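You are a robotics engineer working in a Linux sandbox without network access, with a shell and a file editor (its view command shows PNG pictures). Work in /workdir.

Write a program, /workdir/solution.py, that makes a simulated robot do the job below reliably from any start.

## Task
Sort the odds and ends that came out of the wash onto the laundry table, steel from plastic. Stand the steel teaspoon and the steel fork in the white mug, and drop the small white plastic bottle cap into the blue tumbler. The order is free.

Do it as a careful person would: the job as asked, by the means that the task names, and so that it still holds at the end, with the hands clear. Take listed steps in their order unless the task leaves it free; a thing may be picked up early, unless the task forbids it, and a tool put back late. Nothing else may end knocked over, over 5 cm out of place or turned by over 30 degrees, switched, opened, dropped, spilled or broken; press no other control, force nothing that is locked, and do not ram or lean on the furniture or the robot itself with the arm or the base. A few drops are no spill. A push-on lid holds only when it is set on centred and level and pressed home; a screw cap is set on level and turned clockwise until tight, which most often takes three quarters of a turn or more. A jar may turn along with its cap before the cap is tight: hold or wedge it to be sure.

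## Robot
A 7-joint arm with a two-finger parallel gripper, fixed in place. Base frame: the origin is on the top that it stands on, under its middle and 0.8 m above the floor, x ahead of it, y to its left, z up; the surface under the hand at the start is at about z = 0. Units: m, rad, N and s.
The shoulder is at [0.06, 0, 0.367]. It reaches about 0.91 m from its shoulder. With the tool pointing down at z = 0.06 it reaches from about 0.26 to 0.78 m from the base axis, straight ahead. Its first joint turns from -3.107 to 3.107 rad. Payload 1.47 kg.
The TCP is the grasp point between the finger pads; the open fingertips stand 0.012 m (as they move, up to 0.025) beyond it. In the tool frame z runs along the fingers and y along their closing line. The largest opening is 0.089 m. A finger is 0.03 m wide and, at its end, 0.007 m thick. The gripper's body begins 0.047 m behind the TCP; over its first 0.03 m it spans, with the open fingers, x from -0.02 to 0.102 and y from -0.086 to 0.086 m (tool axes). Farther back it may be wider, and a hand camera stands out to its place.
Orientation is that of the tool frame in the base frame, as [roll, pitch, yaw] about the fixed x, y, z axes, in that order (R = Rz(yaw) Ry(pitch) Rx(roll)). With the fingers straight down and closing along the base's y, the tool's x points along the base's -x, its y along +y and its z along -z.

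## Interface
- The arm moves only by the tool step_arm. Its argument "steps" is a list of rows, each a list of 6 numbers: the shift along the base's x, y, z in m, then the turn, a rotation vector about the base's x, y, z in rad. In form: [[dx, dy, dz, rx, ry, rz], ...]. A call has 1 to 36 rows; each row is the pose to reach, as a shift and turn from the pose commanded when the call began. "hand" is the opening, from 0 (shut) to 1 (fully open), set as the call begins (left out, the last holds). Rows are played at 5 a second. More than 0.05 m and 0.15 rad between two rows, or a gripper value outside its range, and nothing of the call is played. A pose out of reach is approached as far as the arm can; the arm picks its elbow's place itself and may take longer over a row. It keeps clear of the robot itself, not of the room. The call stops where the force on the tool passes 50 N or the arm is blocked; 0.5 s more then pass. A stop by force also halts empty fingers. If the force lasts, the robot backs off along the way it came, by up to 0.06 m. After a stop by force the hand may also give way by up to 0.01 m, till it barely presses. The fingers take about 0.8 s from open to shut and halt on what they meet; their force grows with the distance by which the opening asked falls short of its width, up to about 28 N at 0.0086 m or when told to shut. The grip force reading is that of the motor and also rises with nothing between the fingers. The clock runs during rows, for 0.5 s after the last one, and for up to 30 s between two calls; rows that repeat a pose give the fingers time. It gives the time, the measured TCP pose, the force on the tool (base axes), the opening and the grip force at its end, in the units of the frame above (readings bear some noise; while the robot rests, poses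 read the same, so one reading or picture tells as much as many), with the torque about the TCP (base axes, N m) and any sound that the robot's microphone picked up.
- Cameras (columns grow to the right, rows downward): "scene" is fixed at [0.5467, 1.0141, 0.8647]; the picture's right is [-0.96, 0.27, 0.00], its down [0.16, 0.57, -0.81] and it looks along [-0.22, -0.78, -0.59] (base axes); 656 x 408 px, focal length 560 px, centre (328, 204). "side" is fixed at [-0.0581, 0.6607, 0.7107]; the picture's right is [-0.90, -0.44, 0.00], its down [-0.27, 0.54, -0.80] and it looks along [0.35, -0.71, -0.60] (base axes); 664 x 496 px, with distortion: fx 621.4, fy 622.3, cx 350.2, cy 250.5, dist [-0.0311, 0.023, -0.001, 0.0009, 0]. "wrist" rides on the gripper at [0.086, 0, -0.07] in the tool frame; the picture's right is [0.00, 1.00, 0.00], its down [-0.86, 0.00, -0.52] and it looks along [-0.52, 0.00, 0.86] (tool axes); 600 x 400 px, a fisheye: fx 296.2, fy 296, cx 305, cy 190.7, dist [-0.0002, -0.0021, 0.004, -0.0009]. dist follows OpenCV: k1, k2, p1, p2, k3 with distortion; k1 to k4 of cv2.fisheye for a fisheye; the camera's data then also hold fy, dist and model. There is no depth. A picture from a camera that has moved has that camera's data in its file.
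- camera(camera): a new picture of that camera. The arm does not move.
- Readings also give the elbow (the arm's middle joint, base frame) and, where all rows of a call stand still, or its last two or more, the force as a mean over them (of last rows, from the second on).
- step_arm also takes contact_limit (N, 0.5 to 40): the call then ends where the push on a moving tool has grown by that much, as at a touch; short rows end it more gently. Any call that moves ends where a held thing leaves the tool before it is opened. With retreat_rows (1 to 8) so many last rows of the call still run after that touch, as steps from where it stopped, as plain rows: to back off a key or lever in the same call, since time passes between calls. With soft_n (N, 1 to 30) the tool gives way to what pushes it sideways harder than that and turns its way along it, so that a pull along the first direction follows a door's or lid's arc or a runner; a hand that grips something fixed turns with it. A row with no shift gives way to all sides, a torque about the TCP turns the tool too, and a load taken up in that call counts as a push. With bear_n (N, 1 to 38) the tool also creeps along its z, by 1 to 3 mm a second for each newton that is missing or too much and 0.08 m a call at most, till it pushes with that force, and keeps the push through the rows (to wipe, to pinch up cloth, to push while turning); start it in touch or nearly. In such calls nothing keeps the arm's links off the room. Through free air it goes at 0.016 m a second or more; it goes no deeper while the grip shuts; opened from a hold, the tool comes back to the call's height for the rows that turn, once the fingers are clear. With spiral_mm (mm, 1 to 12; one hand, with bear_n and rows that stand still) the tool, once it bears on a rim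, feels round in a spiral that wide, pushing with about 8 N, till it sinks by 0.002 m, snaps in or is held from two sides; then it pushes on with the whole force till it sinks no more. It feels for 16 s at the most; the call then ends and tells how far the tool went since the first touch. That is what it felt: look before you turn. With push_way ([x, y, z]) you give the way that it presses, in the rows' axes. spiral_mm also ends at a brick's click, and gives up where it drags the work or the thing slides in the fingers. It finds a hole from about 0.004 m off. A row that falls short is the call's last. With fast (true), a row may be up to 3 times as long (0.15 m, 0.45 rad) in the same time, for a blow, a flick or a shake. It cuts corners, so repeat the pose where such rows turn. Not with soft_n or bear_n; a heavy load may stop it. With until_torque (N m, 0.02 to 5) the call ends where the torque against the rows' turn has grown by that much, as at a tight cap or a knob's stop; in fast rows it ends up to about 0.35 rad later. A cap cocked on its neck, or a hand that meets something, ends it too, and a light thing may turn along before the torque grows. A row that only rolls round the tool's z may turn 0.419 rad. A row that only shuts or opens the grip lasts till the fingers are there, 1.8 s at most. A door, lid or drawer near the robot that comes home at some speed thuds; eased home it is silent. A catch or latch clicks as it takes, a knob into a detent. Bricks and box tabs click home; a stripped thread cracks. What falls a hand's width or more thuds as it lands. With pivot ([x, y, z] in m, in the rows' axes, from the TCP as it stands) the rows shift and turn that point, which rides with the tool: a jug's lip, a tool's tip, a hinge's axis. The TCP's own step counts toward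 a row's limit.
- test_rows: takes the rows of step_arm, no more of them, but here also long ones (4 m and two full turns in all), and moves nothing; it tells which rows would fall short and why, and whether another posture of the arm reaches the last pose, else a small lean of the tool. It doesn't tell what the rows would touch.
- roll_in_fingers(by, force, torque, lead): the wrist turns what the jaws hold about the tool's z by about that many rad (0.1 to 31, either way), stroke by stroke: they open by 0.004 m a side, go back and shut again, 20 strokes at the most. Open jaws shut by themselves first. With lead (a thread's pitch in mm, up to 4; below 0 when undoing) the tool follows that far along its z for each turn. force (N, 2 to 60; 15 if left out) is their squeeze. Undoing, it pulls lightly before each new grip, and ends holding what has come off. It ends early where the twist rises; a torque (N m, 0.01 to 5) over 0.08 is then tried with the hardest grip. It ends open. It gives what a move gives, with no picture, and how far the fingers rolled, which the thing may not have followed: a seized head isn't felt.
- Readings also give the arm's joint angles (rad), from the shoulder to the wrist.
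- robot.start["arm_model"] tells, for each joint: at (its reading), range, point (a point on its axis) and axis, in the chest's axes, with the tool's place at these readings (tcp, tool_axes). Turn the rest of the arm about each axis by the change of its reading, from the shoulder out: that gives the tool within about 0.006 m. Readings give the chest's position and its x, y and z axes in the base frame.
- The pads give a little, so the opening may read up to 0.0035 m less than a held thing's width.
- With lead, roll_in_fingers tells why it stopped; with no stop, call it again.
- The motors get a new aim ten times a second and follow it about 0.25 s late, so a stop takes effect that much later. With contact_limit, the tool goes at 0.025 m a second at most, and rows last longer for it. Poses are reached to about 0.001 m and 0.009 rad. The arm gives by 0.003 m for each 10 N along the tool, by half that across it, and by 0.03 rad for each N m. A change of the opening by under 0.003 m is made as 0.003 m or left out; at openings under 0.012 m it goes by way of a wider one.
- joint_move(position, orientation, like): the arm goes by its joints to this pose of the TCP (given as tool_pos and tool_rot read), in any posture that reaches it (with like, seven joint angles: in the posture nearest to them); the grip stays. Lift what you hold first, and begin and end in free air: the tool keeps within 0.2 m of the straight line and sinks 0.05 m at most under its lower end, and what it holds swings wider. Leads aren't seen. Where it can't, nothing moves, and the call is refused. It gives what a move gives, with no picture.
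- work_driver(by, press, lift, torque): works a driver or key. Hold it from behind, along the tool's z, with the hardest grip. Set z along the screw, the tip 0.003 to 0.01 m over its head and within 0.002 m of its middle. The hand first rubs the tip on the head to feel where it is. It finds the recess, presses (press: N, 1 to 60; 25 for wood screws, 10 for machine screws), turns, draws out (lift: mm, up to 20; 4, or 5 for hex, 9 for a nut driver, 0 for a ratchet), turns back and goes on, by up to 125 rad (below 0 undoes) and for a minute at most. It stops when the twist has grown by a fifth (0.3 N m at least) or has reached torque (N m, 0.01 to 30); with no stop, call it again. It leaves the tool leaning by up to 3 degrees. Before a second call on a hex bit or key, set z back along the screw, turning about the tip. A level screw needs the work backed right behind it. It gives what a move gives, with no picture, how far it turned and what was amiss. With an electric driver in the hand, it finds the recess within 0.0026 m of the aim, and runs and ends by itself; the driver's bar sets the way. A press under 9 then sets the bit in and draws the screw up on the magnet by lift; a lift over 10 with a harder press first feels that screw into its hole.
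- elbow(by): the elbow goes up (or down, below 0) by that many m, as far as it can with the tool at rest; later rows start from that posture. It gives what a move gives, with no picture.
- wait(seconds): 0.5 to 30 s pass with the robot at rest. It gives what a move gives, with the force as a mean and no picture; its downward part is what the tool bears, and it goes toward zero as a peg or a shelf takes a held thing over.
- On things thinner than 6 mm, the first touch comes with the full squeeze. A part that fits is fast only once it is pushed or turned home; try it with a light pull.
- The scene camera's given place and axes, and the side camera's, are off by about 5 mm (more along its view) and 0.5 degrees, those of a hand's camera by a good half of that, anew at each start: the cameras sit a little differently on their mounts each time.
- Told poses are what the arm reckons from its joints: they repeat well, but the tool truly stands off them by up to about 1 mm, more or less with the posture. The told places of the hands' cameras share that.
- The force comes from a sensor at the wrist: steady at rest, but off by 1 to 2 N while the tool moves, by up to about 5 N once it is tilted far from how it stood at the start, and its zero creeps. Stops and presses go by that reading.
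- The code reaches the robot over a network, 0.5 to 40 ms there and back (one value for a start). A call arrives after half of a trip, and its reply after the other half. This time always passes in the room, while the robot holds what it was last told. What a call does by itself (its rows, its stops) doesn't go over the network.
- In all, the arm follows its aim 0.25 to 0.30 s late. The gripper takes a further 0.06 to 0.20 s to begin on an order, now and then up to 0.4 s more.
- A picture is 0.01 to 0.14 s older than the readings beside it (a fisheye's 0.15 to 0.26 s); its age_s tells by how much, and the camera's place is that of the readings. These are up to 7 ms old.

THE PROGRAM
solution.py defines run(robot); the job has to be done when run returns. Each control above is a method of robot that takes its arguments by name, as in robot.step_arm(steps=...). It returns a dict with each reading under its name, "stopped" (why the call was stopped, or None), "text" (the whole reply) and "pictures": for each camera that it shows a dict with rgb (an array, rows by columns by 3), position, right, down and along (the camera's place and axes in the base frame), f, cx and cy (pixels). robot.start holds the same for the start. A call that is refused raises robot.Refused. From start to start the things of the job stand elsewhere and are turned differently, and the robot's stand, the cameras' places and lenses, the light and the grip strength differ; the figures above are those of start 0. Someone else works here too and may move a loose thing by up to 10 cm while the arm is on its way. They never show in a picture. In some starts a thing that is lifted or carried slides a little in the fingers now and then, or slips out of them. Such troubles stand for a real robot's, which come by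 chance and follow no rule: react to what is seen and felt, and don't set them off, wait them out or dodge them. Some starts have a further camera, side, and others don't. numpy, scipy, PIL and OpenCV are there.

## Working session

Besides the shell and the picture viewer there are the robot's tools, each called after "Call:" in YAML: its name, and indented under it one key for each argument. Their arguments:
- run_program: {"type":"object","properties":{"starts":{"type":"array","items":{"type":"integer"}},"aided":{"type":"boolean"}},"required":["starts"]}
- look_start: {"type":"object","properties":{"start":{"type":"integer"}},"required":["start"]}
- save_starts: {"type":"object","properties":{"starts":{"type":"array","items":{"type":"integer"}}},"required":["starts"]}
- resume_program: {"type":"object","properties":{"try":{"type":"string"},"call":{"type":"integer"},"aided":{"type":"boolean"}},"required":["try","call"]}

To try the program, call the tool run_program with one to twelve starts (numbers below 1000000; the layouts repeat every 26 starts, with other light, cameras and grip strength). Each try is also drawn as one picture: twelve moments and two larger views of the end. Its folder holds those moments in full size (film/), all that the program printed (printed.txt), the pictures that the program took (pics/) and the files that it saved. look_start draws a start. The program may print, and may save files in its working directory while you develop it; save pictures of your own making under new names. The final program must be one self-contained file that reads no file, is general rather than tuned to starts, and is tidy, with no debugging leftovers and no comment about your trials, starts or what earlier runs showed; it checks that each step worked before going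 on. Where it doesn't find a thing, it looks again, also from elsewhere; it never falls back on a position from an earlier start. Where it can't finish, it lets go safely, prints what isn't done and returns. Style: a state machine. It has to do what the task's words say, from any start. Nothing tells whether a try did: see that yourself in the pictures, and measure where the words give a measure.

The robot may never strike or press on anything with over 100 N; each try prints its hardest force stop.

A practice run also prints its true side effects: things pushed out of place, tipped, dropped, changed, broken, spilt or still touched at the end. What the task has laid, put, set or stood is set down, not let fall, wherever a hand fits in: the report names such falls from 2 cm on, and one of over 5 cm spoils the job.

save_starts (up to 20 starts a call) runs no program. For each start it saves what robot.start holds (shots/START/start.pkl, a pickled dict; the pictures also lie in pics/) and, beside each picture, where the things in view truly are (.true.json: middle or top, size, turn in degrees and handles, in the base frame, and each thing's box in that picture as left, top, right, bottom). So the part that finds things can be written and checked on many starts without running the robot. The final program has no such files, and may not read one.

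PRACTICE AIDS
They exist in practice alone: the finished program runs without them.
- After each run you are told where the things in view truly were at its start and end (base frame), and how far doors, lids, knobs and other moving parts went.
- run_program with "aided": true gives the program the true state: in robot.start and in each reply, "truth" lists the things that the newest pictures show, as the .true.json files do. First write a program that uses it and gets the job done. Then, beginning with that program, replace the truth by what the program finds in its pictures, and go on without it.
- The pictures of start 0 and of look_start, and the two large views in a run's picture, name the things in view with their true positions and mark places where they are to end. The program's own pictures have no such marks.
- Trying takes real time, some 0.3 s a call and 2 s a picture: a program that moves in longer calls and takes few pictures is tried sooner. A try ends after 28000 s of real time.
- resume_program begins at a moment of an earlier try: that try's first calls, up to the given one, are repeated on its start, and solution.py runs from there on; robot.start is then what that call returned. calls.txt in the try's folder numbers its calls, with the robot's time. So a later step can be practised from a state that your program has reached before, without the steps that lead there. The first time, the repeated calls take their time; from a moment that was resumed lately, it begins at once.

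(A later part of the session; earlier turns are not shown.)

Call:
run_program:
  starts: [2002,2004,2006,2007,2008,2009,2010,2012]
  aided: true

```text
start 2002: the program ran to its end; ended at 317 s after 205 calls; force stops 0; side effects: none; picture: runs/039_start2002/film.png
truly, at the start (base frame, m): teaspoon middle [0.202, 0.006, 0.002], turned 31.0 degrees; fork middle [0.26, 0.148, 0.002], turned -70.0 degrees; bottle cap middle [0.38, -0.122, 0.008], turned 15.0 degrees; plastic tumbler middle [0.295, 0.268, 0.053], turned 46.0 degrees
truly, at the end (base frame, m): teaspoon middle [0.573, 0.086, 0.061], turned -155.0 degrees; fork middle [0.598, 0.083, 0.079], turned 156.0 degrees; plastic tumbler middle [0.295, 0.268, 0.053], turned 46.0 degrees; enamel mug middle [0.584, 0.086, 0.043], turned 2.0 degrees; peg jaw middle [0.157, -0.151, 0.009], turned to -0.0 degrees (shut 0.0, open 18.0); clothes peg middle [0.163, -0.157, 0.009], turned -132.0 degrees; clothes peg middle [0.178, -0.173, 0.009], turned 48.0 degrees; peg jaw middle [0.185, -0.179, 0.009], turned to -0.0 degrees (shut 0.0, open 18.0); clothes peg middle [0.2, -0.195, 0.009], turned 48.0 degrees; peg jaw middle [0.207, -0.201, 0.009], turned to -0.0 degrees (shut 0.0, open 18.0); peg jaw middle [0.222, -0.217, 0.009], turned to -0.0 degrees (shut 0.0, open 18.0); clothes peg middle [0.229, -0.223, 0.009], turned -131.0 degrees
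truly, parts that move: peg jaw turns from 0 (shut) to 18 (open) degrees: -0 at the start, -0 to -0 on the way, -0 at the end; peg jaw turns from 0 (shut) to 18 (open) degrees: -0 at the start, -0 to -0 on the way, -0 at the end; peg jaw turns from 0 (shut) to 18 (open) degrees: -0 at the start, -0 to -0 on the way, -0 at the end; peg jaw turns from 0 (shut) to 18 (open) degrees: -0 at the start, -0 to -0 on the way, -0 at the end; peg jaw turns from 0 (shut) to 18 (open) degrees: -0 at the start, -0 to -0 on the way, -0 at the end; peg jaw turns from 0 (shut) to 18 (open) degrees: -0 at the start, -0 to -0 on the way, -0 at the end; peg jaw turns from 0 (shut) to 18 (open) degrees: -0 at the start, -0 to -0 on the way, -0 at the end; peg jaw turns from 0 (shut) to 18 (open) degrees: -0 at the start, -0 to -0 on the way, -0 at the end
teaspoon, set_down: it slipped out of the fingers
teaspoon, grasp: the hand did not arrive: stopped in row 5: the held thing left the tool; the commanded pose is now the measured one
The cap is in the tumbler.
The fork is in the mug.

start 2004: the program ran to its end; ended at 348 s after 228 calls; force stops 0; side effects: none; picture: runs/039_start2004/film.png
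truly, at the start (base frame, m): teaspoon middle [0.323, -0.124, 0.002], turned -164.0 degrees; fork middle [0.248, 0.006, 0.002], turned -109.0 degrees; bottle cap middle [0.394, -0.197, 0.008], turned -80.0 degrees; plastic tumbler middle [0.174, 0.118, 0.053], turned -119.0 degrees; peg jaw middle [0.121, -0.187, 0.009], turned to -0.0 degrees (shut 0.0, open 18.0); clothes peg middle [0.128, -0.193, 0.009], turned -132.0 degrees; clothes peg middle [0.143, -0.208, 0.009], turned 48.0 degrees; peg jaw middle [0.15, -0.214, 0.009], turned to -0.0 degrees (shut 0.0, open 18.0); clothes peg middle [0.165, -0.23, 0.009], turned 48.0 degrees; enamel mug middle [0.411, 0.05, 0.043], turned 145.0 degrees; peg jaw middle [0.171, -0.236, 0.009], turned to -0.0 degrees (shut 0.0, open 18.0); peg jaw middle [0.187, -0.253, 0.009], turned to -0.0 degrees (shut 0.0, open 18.0); clothes peg middle [0.062, -0.245, 0.009], turned 46.0 degrees; clothes peg middle [0.194, -0.258, 0.009], turned -131.0 degrees; peg jaw middle [0.069, -0.251, 0.009], turned to -0.0 degrees (shut 0.0, open 18.0); clothes peg middle [0.084, -0.267, 0.009], turned 46.0 degrees
truly, at the end (base frame, m): teaspoon middle [0.431, 0.038, 0.062], turned 151.0 degrees; mug top [0.431, 0.039, 0.004], turned 145.0 degrees; fork middle [0.455, 0.055, 0.079], turned -132.0 degrees; bottle cap middle [0.168, 0.119, 0.012], turned -43.0 degrees; plastic tumbler middle [0.174, 0.118, 0.053], turned -119.0 degrees; enamel mug middle [0.418, 0.048, 0.043], turned 145.0 degrees; clothes peg middle [0.128, -0.193, 0.009], turned -132.0 degrees; clothes peg middle [0.143, -0.208, 0.009], turned 48.0 degrees; peg jaw middle [0.15, -0.214, 0.009], turned to -0.0 degrees (shut 0.0, open 18.0); peg jaw middle [0.121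, -0.187, 0.009], turned to -0.0 degrees (shut 0.0, open 18.0); clothes peg middle [0.165, -0.23, 0.009], turned 48.0 degrees; peg jaw middle [0.171, -0.236, 0.009], turned to -0.0 degrees (shut 0.0, open 18.0); peg jaw middle [0.187, -0.253, 0.009], turned to -0.0 degrees (shut 0.0, open 18.0); clothes peg middle [0.194, -0.258, 0.009], turned -131.0 degrees; clothes peg middle [0.208, -0.274, 0.009], turned 49.0 degrees; peg jaw middle [0.215, -0.28, 0.009], turned to -0.0 degrees (shut 0.0, open 18.0)
truly, parts that move: peg jaw turns from 0 (shut) to 18 (open) degrees: -0 at the start, -0 to -0 on the way, -0 at the end; peg jaw turns from 0 (shut) to 18 (open) degrees: -0 at the start, -0 to -0 on the way, -0 at the end; peg jaw turns from 0 (shut) to 18 (open) degrees: -0 at the start, -0 to -0 on the way, -0 at the end; peg jaw turns from 0 (shut) to 18 (open) degrees: -0 at the start, -0 to -0 on the way, -0 at the end; peg jaw turns from 0 (shut) to 18 (open) degrees: -0 at the start, -0 to -0 on the way, -0 at the end; peg jaw turns from 0 (shut) to 18 (open) degrees: -0 at the start, -0 to -0 on the way, -0 at the end; peg jaw turns from 0 (shut) to 18 (open) degrees: -0 at the start, -0 to -0 on the way, -0 at the end; peg jaw turns from 0 (shut) to 18 (open) degrees: -0 at the start, -0 to -0 on the way, -0 at the end
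teaspoon, grasp: it has been moved
teaspoon, grasp: the jaws shut to 0.0252 m, not to 0.0120 m
The cap is in the tumbler.
The fork is in the mug.

start 2006: the program ran to its end; ended at 258 s after 177 calls; force stops 0; side effects: none; picture: runs/039_start2006/film.png
truly, at the start (base frame, m): teaspoon middle [0.251, -0.016, 0.002], turned 49.0 degrees; mug top [0.631, 0.093, 0.004], turned 46.0 degrees; fork middle [0.518, -0.023, 0.002], turned -128.0 degrees; bottle cap middle [0.293, -0.125, 0.008], turned -178.0 degrees; plastic tumbler middle [0.237, 0.129, 0.053], turned 101.0 degrees; laundry window casement middle [0.447, -0.329, 0.692], turned to 0.0 degrees (shut 0.0, open 70.0); clothes peg middle [0.26, -0.324, 0.009], turned -132.0 degrees; peg jaw middle [0.253, -0.318, 0.009], turned to -0.0 degrees (shut 0.0, open 18.0); peg jaw middle [0.237, -0.302, 0.009], turned to -0.0 degrees (shut 0.0, open 18.0); clothes peg middle [0.231, -0.296, 0.009], turned 42.0 degrees; peg jaw middle [0.215, -0.28, 0.009], turned to -0.0 degrees (shut 0.0, open 18.0); clothes peg middle [0.208, -0.274, 0.009], turned 49.0 degrees; clothes peg middle [0.194, -0.259, 0.009], turned -131.0 degrees; peg jaw middle [0.2, -0.382, 0.009], turned to -0.0 degrees (shut 0.0, open 18.0); clothes peg middle [0.194, -0.377, 0.009], turned 49.0 degrees; peg jaw middle [0.187, -0.253, 0.009], turned to -0.0 degrees (shut 0.0, open 18.0)
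truly, at the end (base frame, m): teaspoon middle [0.629, 0.097, 0.065], turned 121.0 degrees; mug top [0.631, 0.093, 0.004], turned 47.0 degrees; fork middle [0.656, 0.092, 0.077], turned -177.0 degrees; bottle cap middle [0.238, 0.129, 0.012], turned -88.0 degrees; plastic tumbler middle [0.237, 0.129, 0.053], turned 101.0 degrees; clothes peg middle [0.128, -0.193, 0.009], turned -132.0 degrees; clothes peg middle [0.143, -0.208, 0.009], turned 48.0 degrees; peg jaw middle [0.15, -0.214, 0.009], turned to -0.0 degrees (shut 0.0, open 18.0); peg jaw middle [0.121, -0.187, 0.009], turned to -0.0 degrees (shut 0.0, open 18.0); clothes peg middle [0.165, -0.23, 0.009], turned 48.0 degrees; clothes peg middle [0.194, -0.259, 0.009], turned -131.0 degrees; clothes peg middle [0.208, -0.274, 0.009], turned 49.0 degrees; clothes peg middle [0.231, -0.296, 0.009], turned 42.0 degrees; enamel mug middle [0.641, 0.104, 0.043], turned 47.0 degrees; peg jaw middle [0.237, -0.302, 0.009], turned to -0.0 degrees (shut 0.0, open 18.0); peg jaw middle [0.253, -0.318, 0.009], turned to -0.0 degrees (shut 0.0, open 18.0)
truly, parts that move: laundry window casement turns from 0 (shut) to 70 (open) degrees: 0 at the start, 0 to 0 on the way, 0 at the end; peg jaw turns from 0 (shut) to 18 (open) degrees: -0 at the start, -0 to -0 on the way, -0 at the end; peg jaw turns from 0 (shut) to 18 (open) degrees: -0 at the start, -0 to -0 on the way, -0 at the end; peg jaw turns from 0 (shut) to 18 (open) degrees: -0 at the start, -0 to -0 on the way, -0 at the end; peg jaw turns from 0 (shut) to 18 (open) degrees: -0 at the start, -0 to -0 on the way, -0 at the end; peg jaw turns from 0 (shut) to 18 (open) degrees: -0 at the start, -0 to -0 on the way, -0 at the end; peg jaw turns from 0 (shut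) to 18 (open) degrees: -0 at the start, -0 to -0 on the way, -0 at the end; peg jaw turns from 0 (shut) to 18 (open) degrees: -0 at the start, -0 to -0 on the way, -0 at the end
The cap is in the tumbler.
The fork is in the mug.
The teaspoon is in the mug.

start 2007: the program ran to its end; ended at 396 s after 259 calls; force stops 0; side effects: none; picture: runs/039_start2007/film.png
truly, at the start (base frame, m): teaspoon middle [0.107, -0.213, 0.002], turned -143.0 degrees; mug top [0.281, -0.376, 0.004], turned 96.0 degrees; fork middle [0.324, -0.213, 0.002], turned -125.0 degrees; bottle cap middle [0.229, -0.242, 0.008], turned 134.0 degrees; plastic tumbler middle [0.244, -0.003, 0.053], turned -97.0 degrees; enamel mug middle [0.28, -0.361, 0.043], turned 96.0 degrees
truly, at the end (base frame, m): teaspoon middle [0.281, -0.378, 0.061], turned 85.0 degrees; mug top [0.281, -0.376, 0.004], turned 95.0 degrees; fork middle [0.261, -0.396, 0.079], turned 38.0 degrees; bottle cap middle [0.241, -0.004, 0.012], turned -140.0 degrees; plastic tumbler middle [0.243, -0.005, 0.053], turned -97.0 degrees; enamel mug middle [0.28, -0.361, 0.043], turned 95.0 degrees
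truly, parts that move: laundry window casement turns from 0 (shut) to 70 (open) degrees: 0 at the start, 0 to 0 on the way, 0 at the end; peg jaw turns from 0 (shut) to 18 (open) degrees: -0 at the start, -0 to -0 on the way, -0 at the end; peg jaw turns from 0 (shut) to 18 (open) degrees: -0 at the start, -0 to -0 on the way, -0 at the end; peg jaw turns from 0 (shut) to 18 (open) degrees: -0 at the start, -0 to -0 on the way, -0 at the end; peg jaw turns from 0 (shut) to 18 (open) degrees: -0 at the start, -0 to -0 on the way, -0 at the end; peg jaw turns from 0 (shut) to 18 (open) degrees: -0 at the start, -0 to -0 on the way, -0 at the end; peg jaw turns from 0 (shut) to 18 (open) degrees: -0 at the start, -0 to -0 on the way, -0 at the end; peg jaw turns from 0 (shut) to 18 (open) degrees: -0 at the start, -0 to -0 on the way, -0 at the end
fork, carry: the arm did not arrive: the held thing left the tool; the commanded pose is now the measured one
fork, verify: the arm did not arrive: the held thing left the tool; the commanded pose is now the measured one
fork, carry: the arm did not arrive: the held thing left the tool; the commanded pose is now the measured one
fork, verify: it is not to be seen in the mug

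start 2008: the program ran to its end; ended at 627 s after 400 calls; force stops 0; side effects: teaspoon was dropped, not set down; picture: runs/039_start2008/film.png
truly, at the start (base frame, m): teaspoon middle [0.178, -0.282, 0.002], turned 66.0 degrees; mug top [0.304, -0.374, 0.004], turned 59.0 degrees; fork middle [0.253, -0.163, 0.002], turned 171.0 degrees; bottle cap middle [0.089, -0.194, 0.008], turned 110.0 degrees; plastic tumbler middle [0.208, -0.039, 0.053], turned 18.0 degrees; clothes peg middle [-0.046, -0.32, 0.009], turned -176.0 degrees; peg jaw middle [-0.046, -0.311, 0.009], turned to -0.0 degrees (shut 0.0, open 18.0); peg jaw middle [-0.046, -0.288, 0.009], turned to -0.0 degrees (shut 0.0, open 18.0); clothes peg middle [-0.046, -0.279, 0.009], turned 3.0 degrees; clothes peg middle [-0.046, -0.341, 0.009], turned 4.0 degrees; peg jaw middle [-0.046, -0.35, 0.009], turned to -0.0 degrees (shut 0.0, open 18.0); peg jaw middle [-0.046, -0.257, 0.009], turned to -0.0 degrees (shut 0.0, open 18.0); clothes peg middle [-0.046, -0.248, 0.009], turned 3.0 degrees; clothes peg middle [-0.046, -0.372, 0.009], turned -3.0 degrees; peg jaw middle [-0.046, -0.381, 0.009], turned to -0.0 degrees (shut 0.0, open 18.0); clothes peg middle [-0.046, -0.227, 0.009], turned -177.0 degrees
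truly, at the end (base frame, m): teaspoon middle [0.401, -0.164, 0.007], turned -125.0 degrees; mug top [0.304, -0.374, 0.004], turned 59.0 degrees; fork middle [0.302, -0.395, 0.081], turned 87.0 degrees; bottle cap middle [0.201, -0.042, 0.012], turned -120.0 degrees; plastic tumbler middle [0.209, -0.038, 0.053], turned 18.0 degrees; enamel mug middle [0.312, -0.361, 0.043], turned 59.0 degrees
truly, parts that move: peg jaw turns from 0 (shut) to 18 (open) degrees: -0 at the start, -0 to -0 on the way, -0 at the end; peg jaw turns from 0 (shut) to 18 (open) degrees: -0 at the start, -0 to -0 on the way, -0 at the end; peg jaw turns from 0 (shut) to 18 (open) degrees: -0 at the start, -0 to -0 on the way, -0 at the end; peg jaw turns from 0 (shut) to 18 (open) degrees: -0 at the start, -0 to -0 on the way, -0 at the end; peg jaw turns from 0 (shut) to 18 (open) degrees: -0 at the start, -0 to -0 on the way, -0 at the end; peg jaw turns from 0 (shut) to 18 (open) degrees: -0 at the start, -0 to -0 on the way, -0 at the end; peg jaw turns from 0 (shut) to 18 (open) degrees: -0 at the start, -0 to -0 on the way, -0 at the end; peg jaw turns from 0 (shut) to 18 (open) degrees: -0 at the start, -0 to -0 on the way, -0 at the end
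cap, deliver: the hand did not arrive: out of reach
fork, grasp: the hand did not arrive: stopped in row 4: the held thing left the tool; the commanded pose is now the measured one
teaspoon, carry: the arm did not arrive: the held thing left the tool; the commanded pose is now the measured one
teaspoon, verify: it is not to be seen in the mug
Not done: the teaspoon was not seen to be in the mug.

start 2009: the program ran to its end; ended at 384 s after 240 calls; force stops 0; side effects: none; picture: runs/039_start2009/film.png
truly, at the start (base frame, m): teaspoon middle [0.213, -0.035, 0.002], turned -24.0 degrees; fork middle [0.192, 0.203, 0.002], turned 51.0 degrees; bottle cap middle [0.279, -0.143, 0.008], turned 113.0 degrees; plastic tumbler middle [0.346, 0.022, 0.053], turned -145.0 degrees; enamel mug middle [0.607, 0.102, 0.043], turned 137.0 degrees; pillowcase middle [0.524, 0.399, 0.009], its own corners [[0.508, 0.184, 0.009], [0.722, 0.393, 0.015], [0.545, 0.593, 0.009], [0.331, 0.385, 0.011]], 100% lying open
truly, at the end (base frame, m): teaspoon middle [0.619, 0.091, 0.061], turned 148.0 degrees; fork middle [0.627, 0.065, 0.078], turned 96.0 degrees; bottle cap middle [0.348, 0.018, 0.012], turned 166.0 degrees; plastic tumbler middle [0.346, 0.022, 0.053], turned -145.0 degrees; enamel mug middle [0.607, 0.102, 0.043], turned 137.0 degrees
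truly, parts that move: peg jaw turns from 0 (shut) to 18 (open) degrees: -0 at the start, -0 to -0 on the way, -0 at the end; peg jaw turns from 0 (shut) to 18 (open) degrees: -0 at the start, -0 to -0 on the way, -0 at the end; peg jaw turns from 0 (shut) to 18 (open) degrees: -0 at the start, -0 to -0 on the way, -0 at the end; peg jaw turns from 0 (shut) to 18 (open) degrees: -0 at the start, -0 to -0 on the way, -0 at the end; peg jaw turns from 0 (shut) to 18 (open) degrees: -0 at the start, -0 to -0 on the way, -0 at the end; peg jaw turns from 0 (shut) to 18 (open) degrees: -0 at the start, -0 to -0 on the way, -0 at the end; peg jaw turns from 0 (shut) to 18 (open) degrees: -0 at the start, -0 to -0 on the way, -0 at the end; peg jaw turns from 0 (shut) to 18 (open) degrees: -0 at the start, -0 to -0 on the way, -0 at the end
fork, grasp: the jaws shut to 0.0241 m, not to 0.0170 m
The cap is in the tumbler.
The fork is in the mug.
The teaspoon is in the mug.

start 2010: the program ran to its end; ended at 220 s after 151 calls; force stops 0; side effects: none; picture: runs/039_start2010/film.png
truly, at the start (base frame, m): teaspoon middle [0.287, 0.093, 0.002], turned -71.0 degrees; mug top [0.525, 0.035, 0.004], turned -170.0 degrees; fork middle [0.284, -0.072, 0.002], turned -64.0 degrees; bottle cap middle [0.408, -0.056, 0.008], turned 94.0 degrees; plastic tumbler middle [0.193, 0.264, 0.053], turned 8.0 degrees; enamel mug middle [0.511, 0.032, 0.043], turned -170.0 degrees
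truly, at the end (base frame, m): teaspoon middle [0.521, 0.042, 0.068], turned 120.0 degrees; mug top [0.526, 0.034, 0.004], turned -169.0 degrees; fork middle [0.549, 0.045, 0.077], turned -151.0 degrees; bottle cap middle [0.19, 0.269, 0.012], turned 165.0 degrees; plastic tumbler middle [0.193, 0.264, 0.053], turned 8.0 degrees; enamel mug middle [0.511, 0.031, 0.043], turned -169.0 degrees
truly, parts that move: peg jaw turns from 0 (shut) to 18 (open) degrees: -0 at the start, -0 to -0 on the way, -0 at the end; peg jaw turns from 0 (shut) to 18 (open) degrees: -0 at the start, -0 to -0 on the way, -0 at the end; peg jaw turns from 0 (shut) to 18 (open) degrees: -0 at the start, -0 to -0 on the way, -0 at the end; peg jaw turns from 0 (shut) to 18 (open) degrees: -0 at the start, -0 to -0 on the way, -0 at the end; peg jaw turns from 0 (shut) to 18 (open) degrees: -0 at the start, -0 to -0 on the way, -0 at the end; peg jaw turns from 0 (shut) to 18 (open) degrees: -0 at the start, -0 to -0 on the way, -0 at the end; peg jaw turns from 0 (shut) to 18 (open) degrees: -0 at the start, -0 to -0 on the way, -0 at the end; peg jaw turns from 0 (shut) to 18 (open) degrees: -0 at the start, -0 to -0 on the way, -0 at the end
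The cap is in the tumbler.
The fork is in the mug.
The teaspoon is in the mug.

start 2012: the program ran to its end; ended at 392 s after 252 calls; force stops 0; side effects: none; picture: runs/039_start2012/film.png
truly, at the start (base frame, m): teaspoon middle [0.199, 0.117, 0.002], turned -35.0 degrees; fork middle [0.23, 0.32, 0.002], turned 90.0 degrees; bottle cap middle [0.333, 0.245, 0.008], turned 101.0 degrees; plastic tumbler middle [0.093, 0.324, 0.053], turned -129.0 degrees
truly, at the end (base frame, m): teaspoon middle [0.366, 0.363, 0.068], turned -151.0 degrees; fork middle [0.391, 0.348, 0.077], turned 129.0 degrees; bottle cap middle [0.091, 0.327, 0.012], turned 150.0 degrees; plastic tumbler middle [0.093, 0.324, 0.053], turned -129.0 degrees; enamel mug middle [0.36, 0.368, 0.043], turned -178.0 degrees
truly, parts that move: peg jaw turns from 0 (shut) to 18 (open) degrees: -0 at the start, -0 to -0 on the way, -0 at the end; peg jaw turns from 0 (shut) to 18 (open) degrees: -0 at the start, -0 to -0 on the way, -0 at the end; peg jaw turns from 0 (shut) to 18 (open) degrees: -0 at the start, -0 to -0 on the way, -0 at the end; peg jaw turns from 0 (shut) to 18 (open) degrees: -0 at the start, -0 to -0 on the way, -0 at the end; peg jaw turns from 0 (shut) to 18 (open) degrees: -0 at the start, -0 to -0 on the way, -0 at the end; peg jaw turns from 0 (shut) to 18 (open) degrees: -0 at the start, -0 to -0 on the way, -0 at the end; peg jaw turns from 0 (shut) to 18 (open) degrees: -0 at the start, -0 to -0 on the way, -0 at the end; peg jaw turns from 0 (shut) to 18 (open) degrees: -0 at the start, -0 to -0 on the way, -0 at the end
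fork, grasp: the hand did not arrive: stopped in row 11: the held thing left the tool; the commanded pose is now the measured one
fork, grasp: the hand did not arrive: stopped in row 5: the held thing left the tool; the commanded pose is now the measured one
teaspoon, set_down: it slipped out of the fingers
teaspoon, grasp: the hand did not arrive: stopped in row 10: the held thing left the tool; the commanded pose is now the measured one
```

```bash
cd /workdir; for d in runs/039_*; do echo == $d; grep -E "STATE (drag|set_d|let_go)|SETBACK|NOTE (lies False|standing spoon)|MOVED" $d/log.txt | cut -c1-130 | head -24; done
```

```text
== runs/039_start2002
   MOVED fork [0.603, 0.077, 0.091] -> [0.597, 0.079, 0.081] 163.0 55
STATE set_down teaspoon [317s]
SETBACK teaspoon set_down it slipped out of the fingers
   NOTE standing spoon 0.11 lean 29 true lean 90 z 0.002 d=[236.2301 -13.9683  60.627 ]
SETBACK teaspoon grasp the hand did not arrive: stopped in row 5: the held thing left the tool; the commanded pose is now the meas
   NOTE standing spoon 0.11 lean 28 true lean 90 z 0.002 d=[236.6886 -14.8401  61.3238]
   NOTE standing spoon 0.31 lean 28 true lean 32 z 0.061 d=[-0.7374 -2.1259  2.2161]
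== runs/039_start2004
   MOVED teaspoon [0.323, -0.124, 0.002] -> [0.404, -0.109, 0.002] -164.0 0
   NOTE lies False
SETBACK teaspoon grasp it has been moved
SETBACK teaspoon grasp the jaws shut to 0.0252 m, not to 0.0120 m
STATE set_down teaspoon [444s]
   NOTE standing spoon 0.07 lean 37 true lean 90 z 0.002 d=[128.4524 211.5251  56.0025]
   MOVED fork [0.438, 0.064, 0.077] -> [0.448, 0.057, 0.078] -133.0 52
   MOVED fork [0.448, 0.057, 0.078] -> [0.455, 0.055, 0.079] -132.0 52
   MOVED mug [0.412, 0.05, 0.043] -> [0.418, 0.048, 0.043] 145.0 0
   NOTE standing spoon 0.35 lean 31 true lean 29 z 0.062 d=[ 0.2092  0.527  -0.558 ]
== runs/039_start2006
STATE set_down fork [189s]
   NOTE standing spoon 0.29 lean 24 true lean 24 z 0.065 d=[-0.7269  1.9803  0.4386]
== runs/039_start2007
SETBACK fork carry the arm did not arrive: the held thing left the tool; the commanded pose is now the measured one
   MOVED fork [0.322, -0.195, 0.011] -> [0.321, -0.192, 0.002] -14.0 0
SETBACK fork verify the arm did not arrive: the held thing left the tool; the commanded pose is now the measured one
SETBACK fork carry the arm did not arrive: the held thing left the tool; the commanded pose is now the measured one
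SETBACK fork verify it is not to be seen in the mug
SETBACK teaspoon carry the arm did not arrive: the held thing left the tool; the commanded pose is now the measured one
   NOTE standing spoon 0.10 lean 27 true lean 90 z 0.002 d=[-224.2151    8.7843   61.9167]
   NOTE standing spoon 0.36 lean 31 true lean 31 z 0.061 d=[-0.8185 -0.8408  0.782 ]
   NOTE standing spoon 0.38 lean 28 true lean 31 z 0.061 d=[-0.3476  0.6652  2.26  ]
   NOTE standing spoon 0.35 lean 30 true lean 31 z 0.061 d=[-0.8019 -0.5426  7.0177]
== runs/039_start2008
SETBACK cap deliver the hand did not arrive: out of reach
SETBACK fork grasp the hand did not arrive: stopped in row 4: the held thing left the tool; the commanded pose is now the measured
SETBACK teaspoon carry the arm did not arrive: the held thing left the tool; the commanded pose is now the measured one
   NOTE standing spoon 0.10 lean 34 true lean 90 z 0.002 d=[152.267  -63.7097  64.1204]
SETBACK teaspoon verify it is not to be seen in the mug
   NOTE standing spoon 0.13 lean 39 true lean 90 z 0.002 d=[190.7691 -64.6845  54.7604]
SETBACK teaspoon carry the arm did not arrive: the held thing left the tool; the commanded pose is now the measured one
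   NOTE standing spoon 0.13 lean 27 true lean 90 z 0.002 d=[ -79.1116 -109.173    61.8201]
SETBACK teaspoon verify it is not to be seen in the mug
   NOTE standing spoon 0.12 lean 39 true lean 90 z 0.002 d=[-40.7075 -95.2428  58.4481]
STATE set_down teaspoon [596s]
   NOTE standing spoon 0.12 lean 33 true lean 90 z 0.002 d=[ -85.151  -279.3217   58.6543]
SETBACK teaspoon grasp the hand did not arrive: stopped in row 4: the held thing left the tool; the commanded pose is now the meas
   NOTE standing spoon 0.12 lean 36 true lean 90 z 0.002 d=[ -66.7838 -279.6192   60.5455]
SETBACK teaspoon grasp the hand did not arrive: stopped in row 8: the held thing left the tool; the commanded pose is now the meas
   NOTE standing spoon 0.11 lean 28 true lean 90 z 0.002 d=[ -85.189  -287.744    61.1951]
SETBACK teaspoon carry the arm did not arrive: the held thing left the tool; the commanded pose is now the measured one
   NOTE standing spoon 0.12 lean 31 true lean 90 z 0.002 d=[ -29.8033 -127.8073   59.7498]
   NOTE standing spoon 0.18 lean 27 true lean 90 z 0.002 d=[ -46.3199 -167.1729   62.156 ]
   NOTE standing spoon 0.11 lean 36 true lean 90 z 0.002 d=[ -30.0825 -129.2573   58.2618]
SETBACK teaspoon carry the arm did not arrive: the held thing left the tool; the commanded pose is now the measured one
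   NOTE standing spoon 0.13 lean 30 true lean 86 z 0.007 d=[-111.5398 -229.3545   55.1817]
   NOTE standing spoon 0.15 lean 39 true lean 86 z 0.007 d=[ -81.165  -198.104    49.6898]
SETBACK teaspoon verify it is not to be seen in the mug
== runs/039_start2009
SETBACK fork grasp the jaws shut to 0.0241 m, not to 0.0170 m
STATE set_down fork [244s]
STATE set_down teaspoon [485s]
   NOTE standing spoon 0.09 lean 31 true lean 90 z 0.002 d=[252.7057 -66.772   59.4676]
   MOVED fork [0.623, 0.066, 0.078] -> [0.627, 0.066, 0.078] 103.0 52
   NOTE standing spoon 0.30 lean 30 true lean 30 z 0.061 d=[-0.467   0.8744  1.4061]
== runs/039_start2010
   NOTE standing spoon 0.15 lean 24 true lean 10 z 0.068 d=[ 0.948   7.8566 -2.6438]
   NOTE standing spoon 0.17 lean 27 true lean 10 z 0.068 d=[12.41   -9.0613 -4.1125]
== runs/039_start2012
SETBACK fork grasp the hand did not arrive: stopped in row 11: the held thing left the tool; the commanded pose is now the measure
SETBACK fork grasp the hand did not arrive: stopped in row 5: the held thing left the tool; the commanded pose is now the measured
STATE set_down teaspoon [431s]
SETBACK teaspoon set_down it slipped out of the fingers
   NOTE standing spoon 0.14 lean 32 true lean 90 z 0.002 d=[ 79.4014 175.6277  59.0219]
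SETBACK teaspoon grasp the hand did not arrive: stopped in row 10: the held thing left the tool; the commanded pose is now the mea
   NOTE standing spoon 0.15 lean 33 true lean 90 z 0.002 d=[ 97.6546 166.8917  58.3757]
   NOTE standing spoon 0.15 lean 35 true lean 12 z 0.068 d=[18.9299  0.268  -8.8572]
   NOTE standing spoon 0.30 lean 14 true lean 12 z 0.068 d=[-2.3966 -0.8205  1.2014]
```

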